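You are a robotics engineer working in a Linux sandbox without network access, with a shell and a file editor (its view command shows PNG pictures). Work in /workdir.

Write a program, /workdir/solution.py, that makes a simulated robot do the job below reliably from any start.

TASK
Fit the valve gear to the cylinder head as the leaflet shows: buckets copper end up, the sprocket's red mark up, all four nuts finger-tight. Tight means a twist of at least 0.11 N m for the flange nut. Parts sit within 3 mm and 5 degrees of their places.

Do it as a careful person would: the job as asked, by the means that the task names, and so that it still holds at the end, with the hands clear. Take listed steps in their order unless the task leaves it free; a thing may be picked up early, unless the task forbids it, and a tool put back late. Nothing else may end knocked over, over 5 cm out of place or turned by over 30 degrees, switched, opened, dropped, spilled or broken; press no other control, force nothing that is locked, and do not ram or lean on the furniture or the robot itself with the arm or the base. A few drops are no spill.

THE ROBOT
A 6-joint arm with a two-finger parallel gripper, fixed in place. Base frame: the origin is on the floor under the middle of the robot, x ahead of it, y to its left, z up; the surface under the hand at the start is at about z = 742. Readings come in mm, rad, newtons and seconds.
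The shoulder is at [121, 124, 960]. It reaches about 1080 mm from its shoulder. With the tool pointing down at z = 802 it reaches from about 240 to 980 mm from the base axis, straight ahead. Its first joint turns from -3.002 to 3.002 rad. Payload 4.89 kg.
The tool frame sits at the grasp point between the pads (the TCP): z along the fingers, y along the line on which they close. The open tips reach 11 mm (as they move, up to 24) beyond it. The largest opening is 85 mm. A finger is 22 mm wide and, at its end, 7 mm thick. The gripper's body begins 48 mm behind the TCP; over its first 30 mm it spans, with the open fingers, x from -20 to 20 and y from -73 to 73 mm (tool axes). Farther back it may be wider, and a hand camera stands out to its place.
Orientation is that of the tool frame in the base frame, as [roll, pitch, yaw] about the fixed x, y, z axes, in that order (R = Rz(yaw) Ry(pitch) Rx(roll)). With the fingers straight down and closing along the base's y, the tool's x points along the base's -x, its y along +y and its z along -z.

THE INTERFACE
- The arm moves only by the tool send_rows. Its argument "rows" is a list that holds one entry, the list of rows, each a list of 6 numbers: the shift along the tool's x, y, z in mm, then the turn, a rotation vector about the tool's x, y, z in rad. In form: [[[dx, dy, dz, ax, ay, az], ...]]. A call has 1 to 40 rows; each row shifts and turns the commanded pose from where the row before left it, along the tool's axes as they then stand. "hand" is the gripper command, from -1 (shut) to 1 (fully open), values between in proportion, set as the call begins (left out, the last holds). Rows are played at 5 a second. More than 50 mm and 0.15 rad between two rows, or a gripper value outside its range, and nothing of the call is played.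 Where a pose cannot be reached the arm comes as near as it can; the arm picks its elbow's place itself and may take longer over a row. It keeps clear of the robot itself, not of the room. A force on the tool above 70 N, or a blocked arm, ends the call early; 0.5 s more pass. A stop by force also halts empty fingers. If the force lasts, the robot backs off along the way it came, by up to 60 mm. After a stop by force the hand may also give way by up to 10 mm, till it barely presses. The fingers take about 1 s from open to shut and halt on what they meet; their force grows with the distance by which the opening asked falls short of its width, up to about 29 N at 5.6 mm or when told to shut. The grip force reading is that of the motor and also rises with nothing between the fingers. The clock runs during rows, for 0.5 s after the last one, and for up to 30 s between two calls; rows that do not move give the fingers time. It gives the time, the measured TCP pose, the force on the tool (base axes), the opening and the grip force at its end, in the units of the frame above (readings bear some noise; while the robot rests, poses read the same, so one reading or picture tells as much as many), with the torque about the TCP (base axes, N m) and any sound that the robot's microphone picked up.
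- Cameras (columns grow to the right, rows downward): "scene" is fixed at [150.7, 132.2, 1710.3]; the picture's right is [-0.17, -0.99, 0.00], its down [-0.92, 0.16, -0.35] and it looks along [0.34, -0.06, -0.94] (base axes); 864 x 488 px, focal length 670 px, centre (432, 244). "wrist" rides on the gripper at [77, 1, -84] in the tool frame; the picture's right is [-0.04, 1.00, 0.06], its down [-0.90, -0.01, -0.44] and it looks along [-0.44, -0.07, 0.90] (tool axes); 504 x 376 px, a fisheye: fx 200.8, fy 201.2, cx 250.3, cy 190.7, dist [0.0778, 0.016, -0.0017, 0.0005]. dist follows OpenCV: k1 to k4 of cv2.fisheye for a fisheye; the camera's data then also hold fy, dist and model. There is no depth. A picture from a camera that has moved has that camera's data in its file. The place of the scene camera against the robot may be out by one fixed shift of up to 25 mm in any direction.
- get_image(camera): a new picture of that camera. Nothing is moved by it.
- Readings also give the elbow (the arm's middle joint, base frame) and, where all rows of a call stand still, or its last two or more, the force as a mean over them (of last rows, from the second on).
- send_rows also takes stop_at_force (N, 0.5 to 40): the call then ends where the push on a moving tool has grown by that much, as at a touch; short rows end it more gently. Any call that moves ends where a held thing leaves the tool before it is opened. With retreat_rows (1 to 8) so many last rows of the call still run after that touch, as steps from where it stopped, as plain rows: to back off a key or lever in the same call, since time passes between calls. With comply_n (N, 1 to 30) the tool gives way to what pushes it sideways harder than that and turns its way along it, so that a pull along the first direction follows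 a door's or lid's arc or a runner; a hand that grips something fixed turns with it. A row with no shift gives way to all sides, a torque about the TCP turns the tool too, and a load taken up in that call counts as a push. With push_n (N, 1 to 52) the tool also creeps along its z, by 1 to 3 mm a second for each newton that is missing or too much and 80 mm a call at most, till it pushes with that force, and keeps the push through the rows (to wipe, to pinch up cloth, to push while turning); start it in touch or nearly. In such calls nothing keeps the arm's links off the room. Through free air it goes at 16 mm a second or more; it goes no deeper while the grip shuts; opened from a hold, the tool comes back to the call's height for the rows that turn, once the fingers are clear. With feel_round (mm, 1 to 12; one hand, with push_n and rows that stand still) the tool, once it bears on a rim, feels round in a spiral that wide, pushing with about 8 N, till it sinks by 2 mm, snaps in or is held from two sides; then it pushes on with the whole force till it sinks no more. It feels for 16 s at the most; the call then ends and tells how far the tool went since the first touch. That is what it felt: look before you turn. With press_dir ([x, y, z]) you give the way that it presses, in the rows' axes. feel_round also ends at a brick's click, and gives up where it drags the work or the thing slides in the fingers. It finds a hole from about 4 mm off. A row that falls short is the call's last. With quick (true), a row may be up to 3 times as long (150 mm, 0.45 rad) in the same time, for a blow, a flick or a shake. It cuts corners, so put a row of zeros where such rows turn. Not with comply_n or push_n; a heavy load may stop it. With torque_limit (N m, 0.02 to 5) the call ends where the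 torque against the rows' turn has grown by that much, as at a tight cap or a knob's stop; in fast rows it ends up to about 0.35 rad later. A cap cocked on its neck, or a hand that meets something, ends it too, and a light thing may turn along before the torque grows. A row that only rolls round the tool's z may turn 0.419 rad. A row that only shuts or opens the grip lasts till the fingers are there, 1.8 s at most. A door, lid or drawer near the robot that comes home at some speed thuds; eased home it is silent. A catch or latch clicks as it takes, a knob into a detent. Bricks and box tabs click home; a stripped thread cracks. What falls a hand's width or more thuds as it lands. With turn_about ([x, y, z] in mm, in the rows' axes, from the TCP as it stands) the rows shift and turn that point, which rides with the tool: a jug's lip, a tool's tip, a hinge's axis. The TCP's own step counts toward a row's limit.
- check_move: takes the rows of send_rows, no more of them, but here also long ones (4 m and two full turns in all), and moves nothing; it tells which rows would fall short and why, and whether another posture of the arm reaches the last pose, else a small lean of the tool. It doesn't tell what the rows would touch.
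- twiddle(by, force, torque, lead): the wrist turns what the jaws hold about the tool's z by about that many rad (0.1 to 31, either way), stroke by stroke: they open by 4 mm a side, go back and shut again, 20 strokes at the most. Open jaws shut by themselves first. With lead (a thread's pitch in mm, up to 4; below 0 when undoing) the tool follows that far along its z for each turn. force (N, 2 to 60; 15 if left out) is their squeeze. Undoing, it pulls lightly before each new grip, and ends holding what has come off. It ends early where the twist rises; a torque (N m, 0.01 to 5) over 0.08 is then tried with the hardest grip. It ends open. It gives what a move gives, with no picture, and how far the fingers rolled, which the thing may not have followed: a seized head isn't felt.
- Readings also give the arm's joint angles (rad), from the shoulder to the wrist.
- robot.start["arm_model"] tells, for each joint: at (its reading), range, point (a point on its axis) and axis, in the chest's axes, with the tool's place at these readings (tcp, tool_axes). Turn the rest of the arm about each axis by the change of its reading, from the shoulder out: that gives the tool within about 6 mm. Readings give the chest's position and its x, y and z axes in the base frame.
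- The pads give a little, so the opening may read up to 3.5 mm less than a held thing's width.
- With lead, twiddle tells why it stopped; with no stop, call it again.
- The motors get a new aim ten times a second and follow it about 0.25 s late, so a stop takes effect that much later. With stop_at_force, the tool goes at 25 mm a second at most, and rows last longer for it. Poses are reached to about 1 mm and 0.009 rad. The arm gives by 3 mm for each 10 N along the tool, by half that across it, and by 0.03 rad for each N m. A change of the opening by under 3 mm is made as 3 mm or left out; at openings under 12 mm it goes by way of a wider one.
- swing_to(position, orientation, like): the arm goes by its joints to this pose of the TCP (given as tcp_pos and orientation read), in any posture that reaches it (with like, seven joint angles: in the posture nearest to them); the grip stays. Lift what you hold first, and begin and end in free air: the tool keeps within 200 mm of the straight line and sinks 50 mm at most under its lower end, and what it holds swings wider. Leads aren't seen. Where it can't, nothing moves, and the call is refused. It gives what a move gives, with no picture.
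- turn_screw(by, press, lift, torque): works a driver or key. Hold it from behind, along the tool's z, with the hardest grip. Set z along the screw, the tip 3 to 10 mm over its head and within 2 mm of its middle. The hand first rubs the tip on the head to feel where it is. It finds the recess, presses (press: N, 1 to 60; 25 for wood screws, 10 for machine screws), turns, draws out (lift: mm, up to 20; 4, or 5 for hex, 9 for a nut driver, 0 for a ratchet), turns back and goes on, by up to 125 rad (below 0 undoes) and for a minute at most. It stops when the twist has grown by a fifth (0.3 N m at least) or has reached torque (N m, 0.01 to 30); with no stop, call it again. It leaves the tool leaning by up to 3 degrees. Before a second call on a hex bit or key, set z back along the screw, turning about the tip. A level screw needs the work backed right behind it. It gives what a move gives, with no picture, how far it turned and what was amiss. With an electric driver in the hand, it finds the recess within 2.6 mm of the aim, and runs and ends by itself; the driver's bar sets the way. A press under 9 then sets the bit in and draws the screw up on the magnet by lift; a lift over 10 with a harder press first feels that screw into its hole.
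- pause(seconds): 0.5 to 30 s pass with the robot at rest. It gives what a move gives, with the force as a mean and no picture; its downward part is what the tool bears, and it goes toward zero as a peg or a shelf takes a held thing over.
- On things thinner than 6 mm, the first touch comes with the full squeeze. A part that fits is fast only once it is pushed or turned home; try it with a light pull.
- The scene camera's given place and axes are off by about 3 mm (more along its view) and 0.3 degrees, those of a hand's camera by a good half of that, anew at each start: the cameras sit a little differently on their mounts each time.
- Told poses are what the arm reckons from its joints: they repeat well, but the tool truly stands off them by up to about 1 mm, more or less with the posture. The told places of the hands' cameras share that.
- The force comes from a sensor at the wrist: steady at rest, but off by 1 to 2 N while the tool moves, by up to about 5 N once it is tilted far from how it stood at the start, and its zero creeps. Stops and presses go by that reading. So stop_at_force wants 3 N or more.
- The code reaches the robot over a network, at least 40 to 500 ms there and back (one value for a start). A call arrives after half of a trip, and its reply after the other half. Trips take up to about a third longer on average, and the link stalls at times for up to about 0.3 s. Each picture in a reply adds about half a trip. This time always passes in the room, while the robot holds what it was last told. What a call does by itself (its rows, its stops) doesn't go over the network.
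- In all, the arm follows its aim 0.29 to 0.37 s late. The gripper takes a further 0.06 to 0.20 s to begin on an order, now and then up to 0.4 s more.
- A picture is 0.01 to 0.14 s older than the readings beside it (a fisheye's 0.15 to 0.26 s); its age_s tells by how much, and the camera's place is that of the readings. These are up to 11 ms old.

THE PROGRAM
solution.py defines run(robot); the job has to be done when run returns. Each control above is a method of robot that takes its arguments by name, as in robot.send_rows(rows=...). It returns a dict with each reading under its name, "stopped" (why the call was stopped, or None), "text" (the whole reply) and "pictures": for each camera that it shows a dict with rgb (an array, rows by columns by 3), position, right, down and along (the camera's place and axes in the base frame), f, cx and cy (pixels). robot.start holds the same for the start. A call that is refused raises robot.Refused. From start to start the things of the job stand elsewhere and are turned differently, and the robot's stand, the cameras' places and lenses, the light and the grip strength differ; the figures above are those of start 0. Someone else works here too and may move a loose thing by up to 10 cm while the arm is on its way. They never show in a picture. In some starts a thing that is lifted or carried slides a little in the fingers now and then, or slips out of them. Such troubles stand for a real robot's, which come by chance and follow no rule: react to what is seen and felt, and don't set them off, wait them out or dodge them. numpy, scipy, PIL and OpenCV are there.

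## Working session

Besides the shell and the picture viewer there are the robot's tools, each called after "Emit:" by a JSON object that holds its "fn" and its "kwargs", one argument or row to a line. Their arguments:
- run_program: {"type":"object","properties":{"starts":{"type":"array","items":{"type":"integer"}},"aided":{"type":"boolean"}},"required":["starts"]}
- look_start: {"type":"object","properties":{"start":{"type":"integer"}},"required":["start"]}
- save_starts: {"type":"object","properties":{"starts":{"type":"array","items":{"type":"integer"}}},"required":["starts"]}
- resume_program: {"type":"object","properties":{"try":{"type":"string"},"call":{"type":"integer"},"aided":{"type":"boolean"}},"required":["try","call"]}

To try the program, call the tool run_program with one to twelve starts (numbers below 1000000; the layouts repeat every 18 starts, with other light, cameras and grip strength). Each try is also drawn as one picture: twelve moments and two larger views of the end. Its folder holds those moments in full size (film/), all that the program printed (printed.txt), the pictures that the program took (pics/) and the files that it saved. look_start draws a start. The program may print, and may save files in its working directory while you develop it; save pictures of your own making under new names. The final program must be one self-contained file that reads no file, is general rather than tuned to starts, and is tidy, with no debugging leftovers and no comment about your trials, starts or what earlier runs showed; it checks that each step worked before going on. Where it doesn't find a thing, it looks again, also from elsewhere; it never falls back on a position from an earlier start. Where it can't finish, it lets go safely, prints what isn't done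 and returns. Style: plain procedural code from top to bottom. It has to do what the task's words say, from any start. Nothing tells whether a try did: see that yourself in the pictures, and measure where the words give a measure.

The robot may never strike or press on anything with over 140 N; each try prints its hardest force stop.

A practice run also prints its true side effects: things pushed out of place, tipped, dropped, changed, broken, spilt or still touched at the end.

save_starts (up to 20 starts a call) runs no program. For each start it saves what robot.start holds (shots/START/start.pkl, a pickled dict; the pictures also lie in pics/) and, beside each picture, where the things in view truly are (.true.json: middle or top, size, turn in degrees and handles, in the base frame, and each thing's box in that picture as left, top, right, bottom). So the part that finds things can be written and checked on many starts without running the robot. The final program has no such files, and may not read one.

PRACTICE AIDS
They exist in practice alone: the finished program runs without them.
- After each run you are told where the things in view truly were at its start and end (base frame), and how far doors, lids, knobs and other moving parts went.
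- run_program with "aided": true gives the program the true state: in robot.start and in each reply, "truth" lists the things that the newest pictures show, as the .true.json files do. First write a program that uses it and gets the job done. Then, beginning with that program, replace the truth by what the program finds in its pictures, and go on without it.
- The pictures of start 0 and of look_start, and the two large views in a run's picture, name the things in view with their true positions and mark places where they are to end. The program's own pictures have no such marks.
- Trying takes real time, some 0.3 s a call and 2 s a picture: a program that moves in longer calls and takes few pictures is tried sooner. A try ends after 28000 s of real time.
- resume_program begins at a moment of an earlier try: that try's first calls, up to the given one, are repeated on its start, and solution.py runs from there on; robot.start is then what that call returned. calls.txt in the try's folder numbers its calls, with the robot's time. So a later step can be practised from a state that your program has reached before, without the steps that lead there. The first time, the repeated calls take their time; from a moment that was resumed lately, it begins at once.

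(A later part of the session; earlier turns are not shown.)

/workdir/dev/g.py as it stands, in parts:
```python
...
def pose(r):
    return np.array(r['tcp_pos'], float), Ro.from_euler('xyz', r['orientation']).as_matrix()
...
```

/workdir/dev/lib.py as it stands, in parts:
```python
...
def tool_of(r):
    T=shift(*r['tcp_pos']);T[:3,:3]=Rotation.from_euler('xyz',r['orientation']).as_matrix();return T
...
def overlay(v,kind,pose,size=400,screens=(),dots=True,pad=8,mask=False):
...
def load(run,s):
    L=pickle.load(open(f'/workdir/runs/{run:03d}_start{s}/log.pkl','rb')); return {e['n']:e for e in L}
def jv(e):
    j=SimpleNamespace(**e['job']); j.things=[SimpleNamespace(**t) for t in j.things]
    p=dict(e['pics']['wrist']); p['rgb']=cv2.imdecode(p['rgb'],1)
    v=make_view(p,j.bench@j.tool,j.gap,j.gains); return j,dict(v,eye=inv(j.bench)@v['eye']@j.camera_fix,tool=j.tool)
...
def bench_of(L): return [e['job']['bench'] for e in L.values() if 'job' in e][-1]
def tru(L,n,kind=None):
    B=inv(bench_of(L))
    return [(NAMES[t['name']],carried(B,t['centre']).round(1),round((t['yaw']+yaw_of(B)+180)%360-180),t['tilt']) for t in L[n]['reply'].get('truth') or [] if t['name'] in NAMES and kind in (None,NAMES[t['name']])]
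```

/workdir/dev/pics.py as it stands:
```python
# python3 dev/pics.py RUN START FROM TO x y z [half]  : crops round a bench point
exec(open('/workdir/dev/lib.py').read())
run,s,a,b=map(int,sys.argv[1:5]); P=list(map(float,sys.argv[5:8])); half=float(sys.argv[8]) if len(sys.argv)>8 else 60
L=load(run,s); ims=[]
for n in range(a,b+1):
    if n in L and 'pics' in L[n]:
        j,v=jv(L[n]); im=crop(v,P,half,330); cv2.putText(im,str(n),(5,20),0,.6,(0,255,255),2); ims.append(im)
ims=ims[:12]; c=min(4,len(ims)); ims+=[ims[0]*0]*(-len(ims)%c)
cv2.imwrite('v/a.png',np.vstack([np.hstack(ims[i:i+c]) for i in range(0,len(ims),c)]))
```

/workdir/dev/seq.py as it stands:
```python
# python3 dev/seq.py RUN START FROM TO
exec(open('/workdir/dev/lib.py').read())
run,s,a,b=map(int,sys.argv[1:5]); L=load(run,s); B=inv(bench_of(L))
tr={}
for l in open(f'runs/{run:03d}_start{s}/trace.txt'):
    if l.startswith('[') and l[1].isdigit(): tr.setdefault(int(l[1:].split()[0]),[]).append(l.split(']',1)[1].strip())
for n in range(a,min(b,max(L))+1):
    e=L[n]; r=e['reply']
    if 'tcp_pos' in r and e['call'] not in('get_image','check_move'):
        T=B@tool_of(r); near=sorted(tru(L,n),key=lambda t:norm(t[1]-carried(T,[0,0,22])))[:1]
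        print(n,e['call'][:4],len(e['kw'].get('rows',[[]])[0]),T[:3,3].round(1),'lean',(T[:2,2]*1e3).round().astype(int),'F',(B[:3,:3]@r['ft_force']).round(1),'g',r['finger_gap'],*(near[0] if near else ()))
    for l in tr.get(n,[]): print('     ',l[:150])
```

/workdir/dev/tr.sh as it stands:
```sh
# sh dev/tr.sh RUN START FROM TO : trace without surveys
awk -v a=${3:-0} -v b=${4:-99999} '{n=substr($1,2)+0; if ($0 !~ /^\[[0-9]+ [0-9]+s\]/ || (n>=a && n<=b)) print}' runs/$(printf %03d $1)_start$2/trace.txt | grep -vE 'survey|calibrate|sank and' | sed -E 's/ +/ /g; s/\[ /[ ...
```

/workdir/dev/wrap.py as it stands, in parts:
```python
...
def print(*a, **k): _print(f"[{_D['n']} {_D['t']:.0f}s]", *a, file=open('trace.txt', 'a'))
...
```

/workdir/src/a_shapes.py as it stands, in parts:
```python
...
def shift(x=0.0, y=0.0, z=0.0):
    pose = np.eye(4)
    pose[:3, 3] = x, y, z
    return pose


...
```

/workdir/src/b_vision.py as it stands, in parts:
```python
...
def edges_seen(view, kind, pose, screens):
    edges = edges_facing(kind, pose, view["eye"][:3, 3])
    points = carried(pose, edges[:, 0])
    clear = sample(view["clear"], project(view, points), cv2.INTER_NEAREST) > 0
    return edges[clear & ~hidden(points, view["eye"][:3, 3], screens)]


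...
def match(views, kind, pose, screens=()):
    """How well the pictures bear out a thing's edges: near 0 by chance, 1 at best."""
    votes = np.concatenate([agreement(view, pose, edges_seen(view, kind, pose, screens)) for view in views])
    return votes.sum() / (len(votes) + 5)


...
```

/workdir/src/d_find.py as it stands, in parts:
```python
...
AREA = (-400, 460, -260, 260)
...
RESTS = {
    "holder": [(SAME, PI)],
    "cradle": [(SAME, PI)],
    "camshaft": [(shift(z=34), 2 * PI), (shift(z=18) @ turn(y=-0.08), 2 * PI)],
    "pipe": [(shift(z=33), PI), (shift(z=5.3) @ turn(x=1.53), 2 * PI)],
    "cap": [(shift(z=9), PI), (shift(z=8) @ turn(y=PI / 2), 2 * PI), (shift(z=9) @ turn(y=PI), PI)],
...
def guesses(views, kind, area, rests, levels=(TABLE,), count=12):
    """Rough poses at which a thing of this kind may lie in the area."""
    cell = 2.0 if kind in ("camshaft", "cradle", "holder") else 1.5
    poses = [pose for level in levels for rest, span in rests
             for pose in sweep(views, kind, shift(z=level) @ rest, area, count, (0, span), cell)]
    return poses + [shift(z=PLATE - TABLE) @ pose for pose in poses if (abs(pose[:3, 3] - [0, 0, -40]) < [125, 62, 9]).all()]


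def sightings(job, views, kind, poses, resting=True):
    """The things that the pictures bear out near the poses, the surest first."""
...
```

```bash
cd /workdir && for s in 26 10; do echo == $s; sh dev/tr.sh 14 $s | grep -vE 'direct True|held_now|press|pick' | awk '/examine TRUE/{sub(/.*examine/,""); printf "%s", $0; next}{printf "\n%s", $0}' ; done; python3 dev/seq.py 14 12 364 377
```

```text
== 26

[45] Trying again: TEST DROP bucket
[71] examine bucket [-164.3 46.6 -38.1] [0 -0.1 -0] -> [-163.8 47 -38.2] [0.5 0.1 0] 0.96 TRUE [-163.6 47.2 -38.6] 0
[173] Trying again: TEST DROP pipe
[213] examine pipe [-272.7 7.9 -46.5] [87.9 5.1 -6.5] -> [-271.3 7.6 -46.3] [86 -0.3 -7.3] 0.96 TRUE [-271.5 6.1 -46.6] 86
[215] plan pipe direct False cost 24 w 46 take [-273.6 -9.6 -26 0.5 -0.1 -0.1] give [-205.2 -125.8 0.2 -1 0 -0] room 20.0
[223] stop: send_rows stopped in row 1: the held thing left the tool; the commanded pose is F [0.4, -0.5, 0.4] gap 22.0
[223] Trying again: the jaws do not hold the pipe as they should
[279] examine pipe [-268 26.2 -48.3] [84.2 0.5 -8.2] -> nothing TRUE [-213.8 66.5 -46.6] 86
[279] Trying again: no pipe is to be seen
[335] examine pipe [-214.9 67 -47] [86.3 5.6 -0.2] -> [-213.5 67.7 -46.9] [85.4 0.6 -1.5] 0.96 TRUE [-213.8 66.5 -46.6] 86
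[337] plan pipe direct False cost 22 w 46 take [-213.7 50.8 -26.8 0.5 0 -0] give [-205.2 -126.1 -0.1 -1 0 -0] room 20.0
[370] examine pipe [-205.3 -144.8 -18.5] [-0.1 -0.1 -0.2] -> [-205.1 -144.7 -19.3] [0.5 0 180] 0.91 TRUE [-205 -144.4 -18.7] 0
[404] Trying again: TEST DROP camshaft
[430] examine camshaft [-35.6 -154.9 -16.2] [-122.2 -1.9 -0] -> [-35.4 -154.9 -15.8] [-121.8 -2.1 -0] 0.84 TRUE [-24.2 -154.3 -15.7] 122
[443] examine nut [111.4 85.3 -44.6] [-0.1 0 -0] -> [111.6 85.5 -44.7] [-1.2 -0.2 0] 0.96 TRUE [111.5 85.2 -44.5] 0
[481] Trying again: the camshaft does not go in
[525] Trying again: no camshaft is to be seen
[569] Trying again: no camshaft is to be seen
[613] Trying again: no camshaft is to be seen
[657] Trying again: no camshaft is to be seen
[659] Stopped: a camshaft could not be fitted Not fitted: 1 x camshaft, 2 x cap, 4 x nut.
[660] END cpu 223== 10

[46] Trying again: TEST DROP bucket
[72] examine bucket [-297.9 57.7 -37.6] [0.1 0.1 0] -> [-298.2 58.1 -38.2] [0 -0.7 0] 1.06 TRUE [-298.3 57.8 -38.2] 0
[98] examine bucket [-290.9 87.7 -38.7] [-92.1 62.9 -177.9] -> [-290.1 87.6 -38.6] [71.6 87.9 166.8] 0.88 TRUE [-290.7 87.9 -38.1] 90
[174] plan bucket direct False cost 20 w 26 take [-291.4 101.5 -24.3 -0.8 -0.1 0.1] give [-280 5.9 -24.4 0.8 0 0] room 11.2
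[200] examine bucket [-280 20 -38.5] [0 0 90] -> [-279.8 20.8 -38.3] [0.2 -0.5 -0] 1.05 TRUE [-280 20.2 -38.2] 0
[239] Trying again: TEST DROP pipe
[279] examine pipe [-107.1 -122.2 -46.1] [86.1 -7 -4.1] -> [-107.1 -122.5 -45.5] [88 -5.4 -5.7] 0.99 TRUE [-106.7 -123.3 -44.2] 87
[281] plan pipe direct False cost 142 w 14 take [-107.1 -143.8 -23.9 0 0.1 1.5] give [255.9 -78.9 -25.2 0 -0.2 -1.6] room 3.5
[308] examine pipe [260 -100 -46.7] [87.7 0 180] -> [261.8 -99.7 -45.8] [87.8 0.5 -178.4] 1.03 TRUE [260.9 -98.5 -46] 86
[312] plan pipe direct False cost 53 w 46 take [261.1 -81.8 -26 -0.6 0 -3.1] give [-205.1 -125.8 -0.2 -1 0 -0] room 0.8
[329] stop: send_rows stopped in row 2: the held thing left the tool; the commanded pose is F [1.0, 2.4, -0.9] gap 4.8
[329] Trying again: the jaws do not hold the pipe as they should
[369] examine pipe [-200.4 -164.7 -34.4] [109.3 -11.7 32.4] -> [-200.8 -164.7 -35] [107.2 -12 33.8] 0.97 TRUE [-199.7 -165.6 -34.4] 107
[371] Trying again: there is no way to take the pipe
[415] Trying again: no pipe is to be seen
[459] Trying again: no pipe is to be seen
[503] Trying again: no pipe is to be seen
[547] Trying again: no pipe is to be seen
[549] Stopped: a pipe could not be fitted Not fitted: 1 x pipe, 1 x camshaft, 2 x cap, 4 x nut.
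[550] END cpu 144      plan bucket direct False cost 388 w 26 take [ 650.7 -186.3  -25.5   -0.     0.1   -1.4] give [ 194.2 -165.8    2.4    0.1   -0.1   -0.8] room 20.0
370 send 26 [ 649.1 -189.   107.4] lean [-138  -22] F [0.3 0.2 0.3] g 37.2 cap [270.3 178.7 -42.5] -120 0
      Trying again: the bucket is not where it was
372 send 1 [ 649.2 -189.1  107.5] lean [-138  -23] F [0.3 0.2 0.3] g 45.1 cap [270.3 178.7 -42.5] -120 0
373 send 6 [ 649.8 -189.4  137.7] lean [-138  -23] F [ 0.6 -0.2 -0.4] g 45.1 cap [270.3 178.7 -42.5] -120 0
374 send 14 [ 593.7 -170.6  139.8] lean [-120  -23] F [1.2 0.  0.2] g 85.3 cap [270.3 178.7 -42.5] -120 0
      Trying again: the arm fell short
375 send 1 [ 593.9 -170.7  139.4] lean [-120  -24] F [ 1.2 -0.3  0.3] g 85.3 cap [270.3 178.7 -42.5] -120 0
376 send 6 [ 593.7 -170.7  140.3] lean [-120  -24] F [ 1.4 -0.4  0.3] g 85.3 cap [270.3 178.7 -42.5] -120 0
      Stopped: the arm fell short. Not fitted: 1 x bucket, 1 x pipe, 1 x camshaft, 2 x cap, 4 x nut.
377 send 6 [ 593.8 -170.7  140.3] lean [-120  -24] F [ 1.3 -0.2  0.4] g 85.3 cap [270.3 178.7 -42.5] -120 0
      The hand could not be drawn back: the arm fell short
      END cpu 123
```

```bash
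cd /workdir && cat > dev/q.py <<'EOF'
exec(open('/workdir/dev/lib.py').read())
L=load(14,12)
for n in (370,374,376): r=L[n]['reply']; print(n,{k:v for k,v in r.items() if k not in('truth','text','chest axes','chest position')})
print(tru(L,217,'bucket'),tru(L,60,'bucket'))
L=load(14,26); print(tru(L,481,'camshaft'))
EOF
python3 dev/q.py; python3 dev/seq.py 14 26 216 226;  python3 dev/seq.py 14 26 443 484; python3 dev/seq.py 14 10 318 330
```

```text
370 {'stopped': None, 't': 752.3, 'tcp_pos': [-199.9, -740.3, 908.9], 'orientation': [-3.138, -0.141, 0.874], 'ft_force': [-0.1, -0.3, 0.3], 'mean force': [-0.49, -0.44, 0.46], 'moment': [0.02, 0.0, -0.01], 'finger_gap': 37.2, 'gripper_force': 0.1, 'joint angles': [-2.087, 0.86, 0.0, 0.902, 1.621, 1.55, 0.178], 'elbow': [-92.9, -284.0, 1237.2], "joints allow a turn about the tool's z of": [2.793, -3.142]}
374 {'stopped': None, 't': 757.6, 'tcp_pos': [-145.9, -718.0, 941.2], 'orientation': [3.121, -0.122, 1.098], 'ft_force': [-0.9, -0.8, 0.2], 'moment': [0.11, -0.13, -0.01], 'finger_gap': 85.3, 'gripper_force': 0.1, 'joint angles': [-2.037, 0.724, 0.0, 1.065, 1.667, 1.55, 0.005], 'elbow': [-60.1, -255.0, 1278.0], 'out of reach, approached as far as the arm can': "row 2 (row 2: the arm would meet the robot's body; short by 4.0 mm and 0.017 rad)", "joints allow a turn about the tool's z of": [2.967, -2.967]}
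376 {'stopped': None, 't': 759.9, 'tcp_pos': [-146.0, -717.9, 941.7], 'orientation': [3.122, -0.122, 1.098], 'ft_force': [-1.3, -0.6, 0.3], 'moment': [0.09, -0.17, 0.0], 'finger_gap': 85.3, 'gripper_force': 0.0, 'joint angles': [-2.037, 0.724, 0.0, 1.065, 1.667, 1.55, 0.007], 'elbow': [-60.1, -254.1, 1278.1], 'out of reach, approached as far as the arm can': "row 1 (row 1: the arm would meet the robot's body; short by 7.0 mm and 0.0 rad)", "joints allow a turn about the tool's z of": [2.967, -2.967]}
[('bucket', array([-75.2,   0.5,  -4.3]), -130, 0), ('bucket', array([-24.9,   0.5,  -4.2]), -143, 0), ('bucket', array([-252.9,  -83.4,  -39.7]), -93, 90), ('bucket', array([25.4,  0.5, -4.2]), 11, 0)] [('bucket', array([-290.3,  -45.7,  -38.6]), -26, 0), ('bucket', array([ 161.7, -123.1,  -38.5]), -96, 0), ('bucket', array([-252.9,  -83.4,  -39.7]), -93, 90), ('bucket', array([-26.3, -89.5, -38.5]), 100, 0)]
[('camshaft', array([ -24.2, -154.3,  -15.7]), 0, 129)]
216 send 24 [-273.7   -9.1  112.5] lean [ 66 489] F [ 0.6 -0.1 -0.8] g 57.2 pipe [-271.5    6.1  -46.6] -7 86
218 send 23 [-272.9  -11.     9.7] lean [ 76 490] F [ 0.6  0.4 -0.2] g 57.2 pipe [-271.5    6.1  -46.6] -7 86
220 send 4 [-273.1  -10.9    0.3] lean [ 86 495] F [ 0.   0.4 -0.7] g 57.2 pipe [-271.5    6.1  -46.6] -7 86
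221 send 1 [-274.   -10.9    0.3] lean [ 86 494] F [ 0.6 -0.3 -0.8] g 57.2 pipe [-271.5    6.1  -46.6] -7 86
222 send 18 [-273.2  -10.   -25.8] lean [ 86 494] F [ 0.3 -0.4 -0.8] g 57.2 pipe [-271.5    6.1  -46.6] -7 86
223 send 1 [-273.4  -10.5  -24.2] lean [ 85 494] F [0.1 0.6 0.4] g 22.0 pipe [-267.7   25.   -45.6] -8 90
      stop: send_rows stopped in row 1: the held thing left the tool; the commanded pose is  F [0.4, -0.5, 0.4] gap 22.0
      Trying again: the jaws do not hold the pipe as they should
224 send 1 [-273.4  -10.5  -24.1] lean [ 87 494] F [ 0.2  0.1 -0.6] g 29.5 pipe [-267.6   26.4  -46.6] -8 86
225 send 6 [-273.2  -10.4    5.8] lean [ 87 494] F [ 0.6 -0.4 -1.8] g 30.1 pipe [-267.6   26.4  -46.6] -8 86
226 send 18 [289.6 -69.7 147.5] lean [-1  1] F [-0.1 -0.1 -1. ] g 85.1 cap [ 303.7 -138.6  -42.6] 24 0
      examine nut [111.4  85.3 -44.6] [-0.1  0.  -0. ] -> [111.6  85.5 -44.7] [-1.2 -0.2  0. ] 0.96
      examine  TRUE [111.5  85.2 -44.5] 0
      survey holder [-205. -145.  -52.] 1.0 0.88 | cradle [ -25. -155.  -52.] 1.0 0.70 | camshaft [ -35. -155.  -16.] -0.5 0.84 | cap [ 304. -139.  -43.] 1.
      plan camshaft direct True cost 12 w 14.6 take [ -31.1 -154.9    1.4   -0.    -0.     1.6] give [ 5.   0.  39.   0.   0.   1.6] room 20.0
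446 send 38 [ -30.5 -154.7  104.8] lean [38  1] F [ 0.3 -0.1 -0.2] g 25.2 camshaft [ -24.2 -154.3  -15.7] 0 122
448 send 16 [ -31.6 -155.8   36. ] lean [37 27] F [ 0.1 -0.8  0.1] g 25.2 camshaft [ -24.2 -154.3  -15.7] 0 122
450 send 4 [ -31.3 -155.8   27.1] lean [38 36] F [ 0.4 -1.   0.1] g 25.2 camshaft [ -24.2 -154.3  -15.7] 0 122
451 send 18 [ -32.2 -156.1    1.9] lean [38 36] F [-0.4 -1.1 -0.1] g 25.2 camshaft [ -24.2 -154.3  -15.7] 0 122
452 send 1 [ -31.8 -155.3    2.2] lean [38 37] F [-0.2  1.5  0. ] g 14.8 camshaft [ -24.2 -154.3  -15.7] 0 122
      pick camshaft at [ -35.6 -155.   -16. ] held [-4.2   0.09 18.07] gap 14.8
454 send 16 [ 3.3 -1.3 66.6] lean [0 2] F [ 0.1 -1.1 -5. ] g 14.8 camshaft [10.3 -1.2 48.4] 0 124
      held_now camshaft d [ 0.22  0.02 -0.31] turn [0. 0. 0.]
456 send 6 [ 3.9  0.3 53. ] lean [ 5 -1] F [ 0.3 -0.7 -4.6] g 14.8 camshaft [11.2  0.8 34.4] 0 124
457 send 14 [ 4.4  0.2 43.7] lean [ 5 -1] F [ 0.7  0.2 -3.1] g 14.8 camshaft [11.9  0.1 25.4] 0 125
458 send 8 [ 4.2  0.3 66.6] lean [ 5 -1] F [ 0.  -1.1 -4.8] g 14.8 camshaft [11.9  0.1 47.4] 0 125
      held_now camshaft d [-0.29  0.47 -0.  ] turn [-0.  -0.9  0.1]
460 send 6 [ 3.1  0.3 52.4] lean [21 -1] F [ 0.  -1.3 -4.9] g 14.8 camshaft [10.5  0.2 34.4] 0 125
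461 send 1 [ 4.5  1.1 52.9] lean [21 -1] F [ 0.4 -0.8 -4.9] g 14.8 camshaft [12.   1.5 34.4] 0 125
462 send 1 [ 3.5  0.5 52.9] lean [21 -1] F [ 0.1 -1.  -4.3] g 14.8 camshaft [11.2  0.8 34.4] 0 125
463 send 14 [ 3.4  0.5 43.6] lean [23 -1] F [-0.2 -2.6  4. ] g 14.8 camshaft [11.2  0.8 25.4] 0 126
464 send 8 [ 4.   0.6 63.7] lean [21 -1] F [ 0.7 -1.2 -5. ] g 14.8 camshaft [11.2  0.8 45.4] 0 126
      held_now camshaft d [ 0.24 -0.24 -0.04] turn [-0.  -1.1  0. ]
466 send 5 [ 3.6  0.6 52.9] lean [38  2] F [-0.1 -0.8 -5. ] g 14.8 camshaft [11.2  0.8 34.4] 0 126
467 send 1 [ 3.6  0.6 53. ] lean [36  2] F [ 0.3 -1.2 -4.8] g 14.8 camshaft [11.2  0.8 34.4] 0 126
468 send 14 [ 4.5  0.7 43.7] lean [40  2] F [-0.9 -1.1  3.9] g 14.8 camshaft [12.6  0.7 24.4] 0 128
469 send 8 [ 3.  -0.3 63.4] lean [35  3] F [-0.2 -0.4 -4.8] g 14.8 camshaft [10.5  0.2 44.4] 0 128
      held_now camshaft d [-0.25 -0.06  0.08] turn [-0.  -1.1  0. ]
471 send 5 [ 2.8  0.5 52.5] lean [58 -6] F [-0.  -0.6 -5.2] g 14.8 camshaft [11.2  0.8 34.4] 0 129
472 send 1 [ 2.8  0.5 52.6] lean [58 -6] F [ 0.1 -0.8 -4.8] g 14.8 camshaft [11.2  0.8 34.4] 0 129
473 send 1 [ 3.7  0.2 53. ] lean [58 -6] F [ 0.4 -1.  -5. ] g 14.8 camshaft [11.9  0.1 34.4] 0 129
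474 send 1 [ 3.7  0.2 53. ] lean [58 -6] F [-0.1 -1.  -5. ] g 14.8 camshaft [11.9  0.1 34.4] 0 129
475 send 14 [ 2.9  1.1 43.4] lean [61 -6] F [-0.5 -1.2  3.7] g 14.4 camshaft [11.2  0.8 24.4] 0 131
476 send 16 [ -33.  -155.7   20.6] lean [37 40] F [ 0.6 -0.9 -4.8] g 14.4 camshaft [ -24.9 -155.     1.3] 0 129
      held_now camshaft d [ 0.06  0.28 -0.39] turn [-0.  -4.5  0.1]
478 send 5 [ -33.2 -155.8    9.8] lean [117  44] F [ 0.3 -0.7 -4.4] g 14.4 camshaft [ -23.5 -155.1   -7.7] 0 128
479 send 1 [ -33.2 -155.8    9.9] lean [117  44] F [ 0.  -0.5 -4.3] g 14.4 camshaft [ -23.5 -155.1   -7.7] 0 128
480 send 1 [ -33.2 -155.8    9.8] lean [117  44] F [-0.  -0.6 -4.6] g 14.4 camshaft [ -23.5 -155.1   -7.7] 0 129
481 send 17 [ -33.8 -155.4    2.3] lean [117  44] F [ 0.2 -0.6 -3.5] g 14.4 camshaft [ -24.2 -154.3  -15.7] 0 129
      Trying again: the camshaft does not go in
482 send 1 [ -33.8 -155.4    2.3] lean [117  44] F [-0.1 -0.8 -0. ] g 22.0 camshaft [ -24.2 -154.3  -15.7] 0 129
483 send 6 [ -33.7 -154.8   32.2] lean [117  44] F [ 0.  -0.5 -1. ] g 22.0 camshaft [ -24.2 -154.3  -15.7] 0 129
484 send 17 [289.5 -69.5 148.1] lean [1 1] F [ 0.6 -0.7 -0.2] g 85.1 cap [ 303.7 -138.6  -42.6] 24 0
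318 send 1 [260.9 -82.    0.9] lean [  15 -520] F [-1.7 -0.6 -0.5] g 57.1 pipe [260.9 -98.5 -46. ] 180 86
319 send 18 [261.  -82.  -26.7] lean [  16 -520] F [-2.4 -0.4  1.8] g 57.1 pipe [260.9 -98.5 -46. ] 180 86
320 send 1 [261.2 -81.7 -26.3] lean [  13 -522] F [-1.9 -0.7  3.4] g 44.9 pipe [260.9 -98.5 -46. ] 180 86
      pick pipe at [ 261.5 -100.2  -45.7] held [-5.52  0.33 26.19] gap 44.9
322 send 40 [-204.1 -126.1   31.6] lean [  -4 -829] F [-2.8 -0.5 -0.7] g 44.9 pipe [-203.9 -146.4   13.7] 4 3
323 send 2 [-204.4 -125.8   31.4] lean [  -4 -829] F [-3.1 -0.4 -1. ] g 44.9 pipe [-204.6 -145.6   13.7] 4 3
      held_now pipe d [-0.98  0.32  1.25] turn [-0.  -1.5 -0. ]
325 send 6 [-204.6 -125.5   19.8] lean [   0 -848] F [-2.2 -0.7 -0.6] g 44.9 pipe [-204.6 -145.6    2.7] 4 5
326 send 1 [-204.6 -125.5   19.8] lean [   0 -848] F [-2.1 -0.5 -0.5] g 44.9 pipe [-204.6 -145.6    2.7] 4 5
327 send 1 [-204.8 -124.8   19.6] lean [   0 -848] F [-2.6 -0.5 -0.8] g 44.9 pipe [-205.3 -144.9    2.7] 4 5
328 send 19 [-204.6 -124.7   10.5] lean [  -1 -848] F [-2.5 -0.5 -0.1] g 44.9 pipe [-205.3 -144.9   -6.3] 4 5
329 send 2 [-201.5 -127.4    5.4] lean [  -1 -854] F [-2.4 -0.9 -0.9] g 4.8 pipe [-199.7 -165.6  -34.4] 34 107
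      stop: send_rows stopped in row 2: the held thing left the tool; the commanded pose is  F [1.0, 2.4, -0.9] gap 4.8
      Trying again: the jaws do not hold the pipe as they should
330 send 1 [-201.5 -127.5    5.4] lean [  -1 -854] F [-2.7 -0.5 -0.7] g 12.8 pipe [-199.7 -165.6  -34.4] 34 107
```

```bash
cd /workdir && python3 dev/pics.py 14 12 250 275 -253 -83 -39 40; for s in 2 14; do echo == $s; sh dev/tr.sh 14 $s | grep -vE 'direct True|held_now|press|pick' | awk '/examine TRUE/{sub(/.*examine/,""); printf "%s", $0; next}{sub(/\] \[.*-> /,"] -> "); printf "\n%s", $0}' ; done
```

```text
== 2

[45] Trying again: TEST DROP bucket
[85] examine bucket [-208.1 -219.2 -39.3] -> [-208.6 -219 -38.5] [88.3 70.1 -7.2] 0.86 TRUE [-209.3 -219.4 -38.1] 90
[154] plan bucket direct False cost 19 w 26 take [-209.7 -229.9 -21.7 0.6 -0.1 -0.1] give [296.6 -160 -27.4 0 1 -1.6] room 20.0
[170] Trying again: the arm fell short
[210] examine bucket [-210.7 -218.9 -40.6] -> [-210.8 -218.2 -38.4] [-40.9 89.6 -136.1] 0.90 TRUE [-211.5 -219 -38.1] 90
[215] plan bucket direct False cost 139 w 27 take [-210.8 -218.1 -18.4 0 0 1.5] give [280 -160 -19 0 0 -1.6] room 10.4
[242] examine bucket [280 -160 -39] -> [282.3 -160 -39.4] [-100.2 82.5 -9.4] 0.92 TRUE [282 -159.6 -38.8] 90
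[244] plan bucket direct False cost 21 w 26 take [282.2 -145.5 -25.6 -0.8 0 0] give [-280 15.9 -24.4 0.8 0 0] room 18.8
[273] examine bucket [-280 30 -38.5] -> [-279.5 32.4 -38.1] [-0.3 -0.8 -0] 0.98 TRUE [-279.9 32.7 -36.9] 0
[310] stop: send_rows stopped in row 4: the held thing left the tool; the commanded pose is F [-0.8, -0.8, 0.2] gap 0.0
[310] Trying again: stopped in row 4: the held thing left the tool; the commanded pose is now the measured one
[336] examine pipe [-205.1 -144.9 -18.9] -> [-205 -145.2 -19.4] [-0.7 -0.2 0.4] 0.95 TRUE [-204.8 -145.5 -18.1] 0
[374] Trying again: TEST DROP camshaft
[414] examine camshaft [140.9 -205.1 -39.8] -> [140.9 -205.3 -40.2] [-44.1 0 -129.9] 0.85 TRUE [132.6 -214.1 -39.6] 45
[440] timing [-1 -0.2 22.37] -45.1 0.74
[450] timing [-1.14 -0.23 22.24] -0.1 0.78
[450] time_camshaft TRUE [9.8 0.2 22.7] 1
[466] Trying again: TEST DROP cap
[492] examine nut [264.8 -19.8 -45.3] -> [267.4 12 -45.4] [-1.1 0 0] 1.03 TRUE [264.3 -20 -44.7] 0
[521] Trying again: the fingers met something beside the cap
[547] examine cap [262.6 -31.7 -43.2] -> [263 -30.1 -42.8] [178.6 81.2 70] 0.97 TRUE [262.7 -30.2 -41.7] 99
[549] plan cap direct False cost 142 w 18 take [277 -38.1 -22.4 0.1 -0.2 -1.9] give [-295.9 30 -23.4 0 0.2 1.6] room 7.4
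[577] examine cap [-280 30 -44] -> [-279.1 29.8 -43.2] [170.5 89.3 -99.3] 0.95 TRUE [-279.6 29.9 -42.9] 90
[582] plan cap direct False cost 135 w 66 take [-279.1 31.9 -29.3 0 0 0] give [-280 32 -30 0 0 0] room 20.0
[608] examine cap [-280 30 -44] -> [-280.4 28 -43.5] [-176.4 89.5 -86.7] 0.97 TRUE [-280 27.7 -42.9] 90
[613] plan cap direct False cost 135 w 66 take [-280.4 30.1 -29.6 0 0 -0] give [-280 32 -30 0 0 0] room 20.0
[644] examine cap [-280 30 -44] -> [-280.5 29.4 -43.4] [166.2 89.7 -103.8] 0.97 TRUE [-280.2 29.1 -42.9] 90
[649] plan cap direct False cost 135 w 66 take [-280.5 31.5 -29.4 0 0 -0] give [-280 32 -30 0 0 0] room 20.0
[677] examine cap [-280 30 -44] -> [-279.9 29 -43.3] [179.6 89.2 -90.4] 0.95 TRUE [-280.2 29.1 -42.9] 90
[682] plan cap direct False cost 135 w 66 take [-279.9 31.2 -29.4 0 0 0] give [-280 32 -30 0 0 0] room 20.0
[715] examine cap [-280 30 -44] -> [-280 28.4 -43.5] [175.8 89.5 -94.5] 0.97 TRUE [-280 27.7 -42.9] 90
[720] plan cap direct False cost 135 w 66 take [-280 30.5 -29.5 0 0 -0] give [-280 32 -30 0 0 0] room 20.0
[751] examine cap [-280 30 -44] -> [-280.7 28.8 -43.2] [-166.1 89.5 -75.8] 0.96 TRUE [-280.8 28.3 -42.9] 90
[756] plan cap direct False cost 135 w 66 take [-280.7 31 -29.2 0 0 0] give [-280 32 -30 0 0 0] room 20.0
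[789] examine cap [-280 30 -44] -> [-280.7 29.5 -43.2] [162.7 89.4 -107.8] 0.96 TRUE [-281 29.7 -42.9] 90
[794] plan cap direct False cost 135 w 66 take [-280.7 31.7 -29.2 0 0 -0] give [-280 32 -30 0 0 0] room 20.0
[821] examine cap [-280 30 -44] -> [-279.9 28.9 -43.2] [135.4 89.9 -134.6] 0.95 TRUE [-280.2 29.1 -42.9] 90
[826] plan cap direct False cost 135 w 66 take [-279.9 31 -29.2 0 0 -0] give [-280 32 -30 0 0 0] room 20.0
[859] examine cap [-280 30 -44] -> [-280.5 28.3 -43.3] [11.3 89.9 101] 0.97 TRUE [-280.8 28.3 -42.9] 90
[864] plan cap direct False cost 135 w 66 take [-280.5 30.3 -29.3 0 0 -0] give [-280 32 -30 0 0 0] room 20.0
[892] examine cap [-280 30 -44] -> [-280.3 28.4 -43.4] [171.2 89.5 -98.7] 0.96 TRUE [-280.8 28.3 -42.9] 90
[897] plan cap direct False cost 135 w 66 take [-280.3 30.5 -29.4 0 0 0] give [-280 32 -30 0 0 0] room 20.0
[926] examine cap [-280 30 -44] -> [-279.9 28.3 -43.3] [-164.8 89.6 -74.8] 0.95 TRUE [-280 27.7 -42.9] 90
[931] plan cap direct False cost 135 w 66 take [-280 30.4 -29.3 0 0 0] give [-280 32 -30 0 0 0] room 20.0
[957] examine cap [-280 30 -44] -> [-279.7 29.1 -43.4] [160.3 89.5 -109.6] 0.95 TRUE [-280.2 29.1 -42.9] 90
[962] plan cap direct False cost 135 w 66 take [-279.7 31.2 -29.4 0 0 0] give [-280 32 -30 0 0 0] room 20.0
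[993] examine cap [-280 30 -44] -> [-279.7 29 -43.3] [177.2 89.7 -92.7] 0.97 TRUE [-280.2 29.1 -42.9] 90
[998] plan cap direct False cost 135 w 66 take [-279.7 31.1 -29.3 0 0 0] give [-280 32 -30 0 0 0] room 20.0
[1029] examine cap [-280 30 -44] -> [-280 28.5 -43.3] [179.2 88.9 -91] 0.96 TRUE [-280.8 28.3 -42.9] 90
[1033] plan cap direct False cost 135 w 66 take [-280 30.7 -29.3 0 0 -0] give [-280 32 -30 0 0 0] room 20.0
[1059] examine cap [-280 30 -44] -> [-279.9 28.8 -43.1] [-167.8 89.7 -78.4] 0.96 TRUE [-280.2 29.1 -42.9] 90
[1064] plan cap direct False cost 135 w 66 take [-279.9 30.8 -29.2 0 0 -0] give [-280 32 -30 0 0 0] room 20.0
[1090] examine cap [-280 30 -44] -> [-280 29.5 -43.3] [-166.3 89.4 -76.4] 0.95 TRUE [-280.2 29.1 -42.9] 90
[1095] plan cap direct False cost 135 w 66 take [-280 31.6 -29.3 0 0 -0] give [-280 32 -30 0 0 0] room 20.0
[1125] examine cap [-280 30 -44] -> [-280.1 28.4 -43.2] [171.5 88.9 -98.6] 0.96 TRUE [-280.8 28.3 -42.9] 90
[1129] plan cap direct False cost 135 w 66 take [-280 30.7 -29.2 0 0 -0] give [-280 32 -30 0 0 0] room 20.0
[1157] examine cap [-280 30 -44] -> [-279.7 28.9 -43.3] [172.9 89.2 -97.2] 0.95 TRUE [-279.4 28.5 -42.9] 90
[1162] plan cap direct False cost 135 w 66 take [-279.6 31.1 -29.3 0 0 -0] give [-280 32 -30 0 0 0] room 20.0
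[1190] examine cap [-280 30 -44] -> [-280.1 29.1 -43.4] [162.6 89.5 -107.9] 0.96 TRUE [-280.2 29.1 -42.9] 90
[1195] plan cap direct False cost 135 w 66 take [-280 31.2 -29.4 0 0 -0] give [-280 32 -30 0 0 0] room 20.0
[1229] examine cap [-280 30 -44] -> [-280.3 28.6 -43.4] [176.8 89.4 -93.6] 0.97 TRUE [-280.8 28.3 -42.9] 90
[1234] plan cap direct False cost 135 w 66 take [-280.3 30.7 -29.4 0 0 -0] give [-280 32 -30 0 0 0] room 20.0
[1262] examine cap [-280 30 -44] -> [-279.7 28.4 -43.7] [177.4 89.5 -92.8] 0.97 TRUE [-279.4 28.5 -42.9] 90
[1262] Stopped: a cap could not be fitted Not fitted: 1 x cap, 4 x nut.
[1263] END cpu 125== 14

[45] Trying again: TEST DROP bucket
[85] examine bucket [-213.5 -50 -39.7] -> [-213.9 -50 -38.2] [81.9 80.9 14.4] 0.90 TRUE [-214.4 -50.3 -37.7] 90
[162] plan bucket direct False cost 38 w 26 take [-209.8 -60 -21.3 0.5 0.2 0.4] give [-296.6 30 -27.4 0 -1 1.6] room 1.6
[190] examine bucket [-280 30 -38.5] -> [-280.3 30.3 -37.8] [-0.4 0 0] 0.98 TRUE [-280.7 30.7 -37.6] 0
[231] Trying again: TEST DROP pipe
[271] examine pipe [-190.2 -111.7 -38.6] -> [-189.3 -110.7 -37.3] [72.1 -11.8 -36.4] 0.94 TRUE [-190.1 -111.4 -35.7] 74
[273] plan pipe direct False cost 18 w 46 take [-199.8 -117.2 -15.4 0.1 -0.3 -0.6] give [-204.6 -127 -0.9 -1 0 -0] room 7.1
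[304] examine pipe [-205 -144.7 -18.7] -> [-206 -144.6 -19] [0 0.2 0.2] 0.90 TRUE [-205.1 -144.2 -17.7] 0
[350] timing [0.72 -0.32 22.12] 15.1 0.73
[360] timing [0.84 -0.19 22.07] 0.4 0.72
[360] time_camshaft TRUE [11.9 0.6 23] 0
[373] Trying again: TEST DROP cap
[399] examine cap [103.6 84.1 -42.7] -> [103 84.2 -43] [0.2 1 62.9] 1.05 TRUE [102.5 84 -42.1] 0
[403] plan cap direct False cost 5 w 66 take [105.6 89.2 -28.2 -0.4 0.2 -0.5] give [-280 35.4 -28.1 -0.4 0 0] room 13.5
[430] examine cap [-280 30 -43] -> [-279.9 30.1 -42.3] [0 -0.1 89.9] 0.97 TRUE [-280 30 -41.6] 0
[482] Trying again: TEST DROP nut
[508] examine nut [119 -198.5 -45.1] -> [116.7 -199.6 -43.7] [-115.7 80.8 5.4] 0.80 TRUE [116.7 -198.6 -44.2] 94
[530] stop: twiddle the twist at the wrist rose to the torque asked for F [0.6, 0.7, 0.4] gap 20.5
[559] stop: twiddle the twist at the wrist rose to the torque asked for F [0.3, 0.7, 0.2] gap 21.2
[577] stop: send_rows stopped in row 7: the held thing left the tool; the commanded pose is F [0.8, 1.1, 0.2] gap 0.0
[577] Trying again: stopped in row 7: the held thing left the tool; the commanded pose is now the measured one
[603] examine nut [265.9 -170.1 -45.1] -> [264.9 -170.5 -45] [-2.6 1 -0] 0.95 TRUE [265.5 -170.2 -44.4] 0
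[624] stop: twiddle the twist at the wrist rose to the torque asked for F [0.5, -0.1, 0.1] gap 21.2
[633] Trying again: the nut is not where it was
[659] examine nut [119.1 -198.5 -45] -> [116.6 -199.7 -44.2] [-107.6 74.9 14.6] 0.80 TRUE [116.7 -198.6 -44.2] 94
[663] plan nut direct False cost 20 w 15 take [108.7 -186.9 -25.1 -0.6 -0.3 0.6] give [-280 14.7 -24.1 0.7 0 0] room 14.7
[665] Trying again: the nut is not where it was
[721] examine nut [119.1 -200.8 -45.3] -> [116.7 -199.8 -43.7] [-115.8 79.5 4.8] 0.81 TRUE [116.7 -198.6 -44.2] 94
[725] plan nut direct False cost 20 w 15 take [109.1 -186.8 -24.7 -0.6 -0.3 0.5] give [-280 14.7 -24.1 0.7 0 0] room 14.0
[727] Trying again: the nut is not where it was
[783] examine nut [118.9 -200.4 -45.5] -> [116.7 -199.7 -43.8] [-120.7 81.3 -0.1] 0.80 TRUE [116.7 -198.6 -44.2] 94
[787] plan nut direct False cost 20 w 15 take [109.1 -186.8 -24.8 -0.6 -0.3 0.5] give [-280 14.7 -24.2 0.7 0 0] room 14.1
[789] Trying again: the nut is not where it was
[845] examine nut [-313.3 -47.6 -43.7] -> [-314.4 -47.9 -43.6] [178.8 -14.8 -177.1] 0.84 TRUE [-50.6 -23.7 48.1] 0
[847] plan nut direct False cost 171 w 15 take [-325.5 -47.5 -24.5 0 -0.5 1.5] give [-280 17.1 -26.7 0.6 0 0] room 20.0
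[854] Trying again: the fingers met something beside the nut
[896] examine nut [118.3 -198.5 -45] -> [116.7 -199.9 -44.2] [-116.9 76.3 5.7] 0.80 TRUE [116.7 -198.6 -44.2] 94
[900] plan nut direct False cost 23 w 15 take [108.3 -186.4 -25.1 -0.6 -0.4 0.6] give [-280 14.3 -23.7 0.7 0 0] room 13.3
[902] Trying again: the nut is not where it was
[904] Stopped: a nut could not be fitted Not fitted: 1 x nut.
[905] END cpu 90
```

View /workdir/v/a.png

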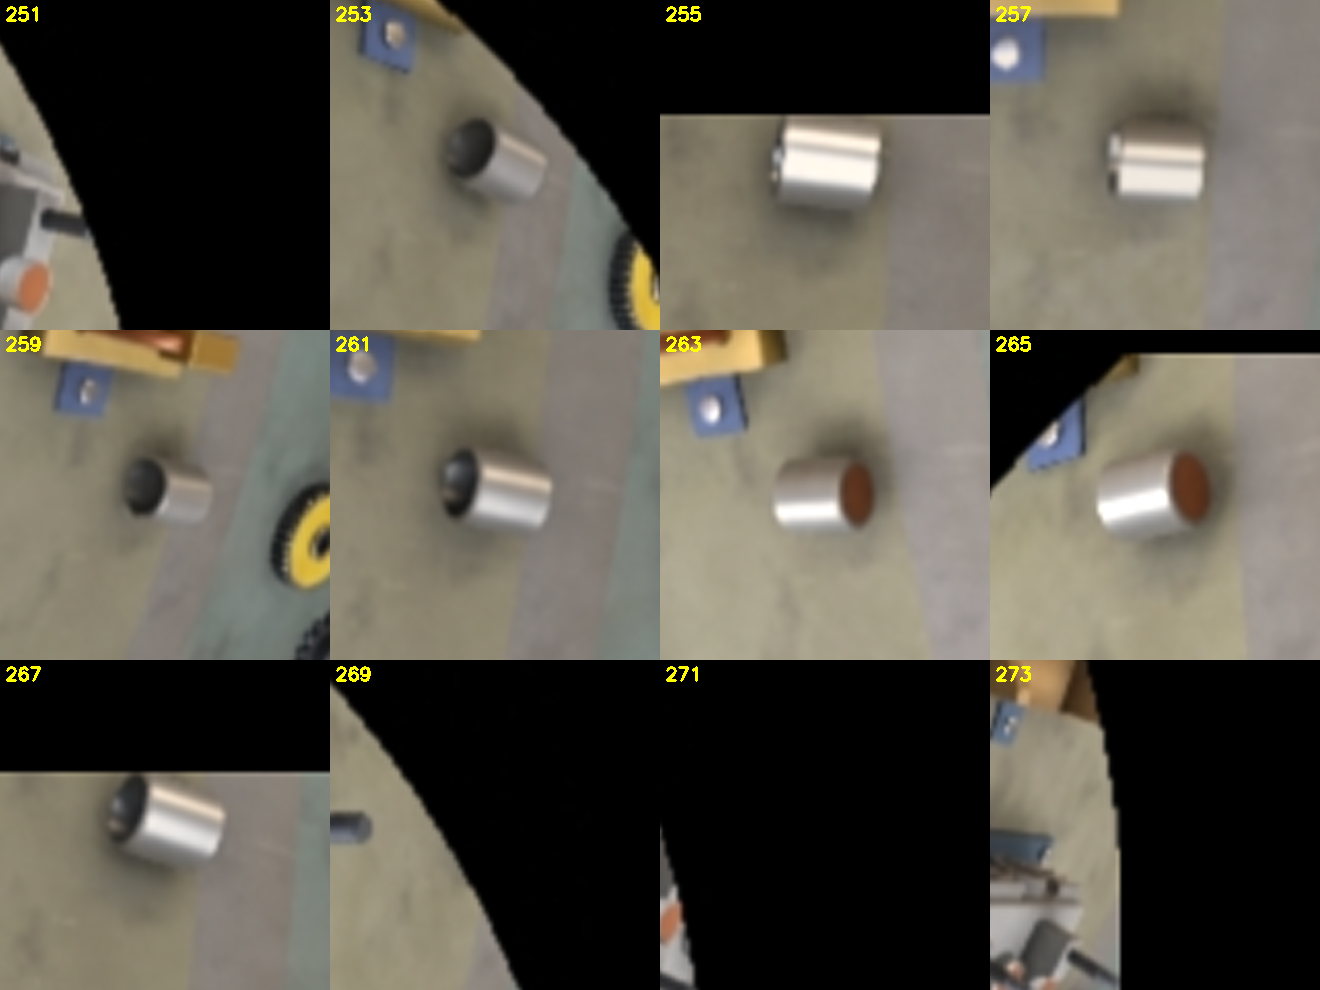

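```bash
cd /workdir && cat > dev/q.py <<'EOF'
exec(open('/workdir/dev/lib.py').read())
import warnings; warnings.simplefilter('ignore')
L=load(14,2); B=inv(bench_of(L))
for n in range(150,171):
    r=L[n]['reply']; k=[v for k,v in r.items() if 'reach' in k or 'short' in k]
    if k: print(n,L[n]['call'],k,(B@tool_of(r))[:3,3].round() if 'tcp_pos' in r else '')
L=load(14,12); E=[e for e in L.values() if 'pics' in e and 218<e['n']<246]
job,_=jv(E[-1]); V=[jv(e)[1] for e in E]
G=guesses(V,'bucket',AREA,RESTS['bucket'][1:2],count=100)
print([(i,p[:3,3].round(),p[:3,2].round(1)) for i,p in enumerate(G) if norm(p[:2,3]-[-253,-83])<15]); print([tuple(p[:2,3].round().astype(int).tolist()) for p in G[:30]])
print([(t.pose[:3,3].round(),t.pose[:3,2].round(1),round(t.score,2)) for t in sightings(job,V,'bucket',G,False)])
L=load(14,14); ims=[]
for n in (650,653,656,659,665,727,836,839):
    if 'pics' not in L[n]: print('no',n); continue
    j,v=jv(L[n]); p=shift(116.6,-199.7,-44.2); p[:3,:3]=Rotation.from_euler('xyz',[-107.6,74.9,14.6],degrees=True).as_matrix()
    if n>800: p=shift(-314.4,-47.9,-43.6); p[:3,:3]=Rotation.from_euler('xyz',[178.8,-14.8,-177.1],degrees=True).as_matrix()
    print(n,match([v],'nut',p).round(2),len(edges_seen(v,'nut',p,())))
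    ims.append(overlay(v,'nut',p,330,pad=25,mask=True))
cv2.imwrite('v/a.png',np.vstack([np.hstack(ims[i:i+4]) for i in (0,4)]))
EOF
python3 dev/q.py | sed 's/array//g;s/np.float64//g'
```

```text
153 check_move [''] 
154 check_move [''] 
163 send_rows ["row 22 (row 22: the arm would meet the robot's body; short by 24.0 mm and 0.105 rad)"] [ 152. -180.  127.]
[(27, ([-253.,  -77.,  -39.]), ([1., 0., 0.])), (34, ([-253.,  -77.,  -39.]), ([-1.,  0.,  0.])), (38, ([-253.,  -89.,  -39.]), ([-1.,  0.,  0.])), (43, ([-253.,  -89.,  -39.]), ([1., 0., 0.])), (44, ([-254.,  -77.,  -39.]), ([0., 1., 0.])), (65, ([-254.,  -77.,  -39.]), ([-0., -1.,  0.]))]
[(-78, -5), (-78, 2), (-25, -2), (77, -24), (77, 1), (77, -24), (-20, 2), (77, 1), (77, 1), (-54, -2), (77, 1), (-54, -2), (-228, -143), (-76, -4), (-228, -143), (24, -4), (-78, -18), (-79, -2), (77, -24), (-20, -4), (-55, -2), (-18, 0), (77, -24), (-55, -2), (-228, -143), (-76, 26), (-80, -143), (-253, -77), (72, 241), (74, 241)]
[(([-253.,  -85.,  -40.]), ([-1.,  0., -0.]), (0.54)), (([ 42., 174., -26.]), ([0. , 0.8, 0.5]), (0.43))]
650 0.6 71
653 0.47 71
656 0.4 73
659 0.48 73
665 0.26 62
727 0.23 62
836 0.61 61
839 0.64 61
```

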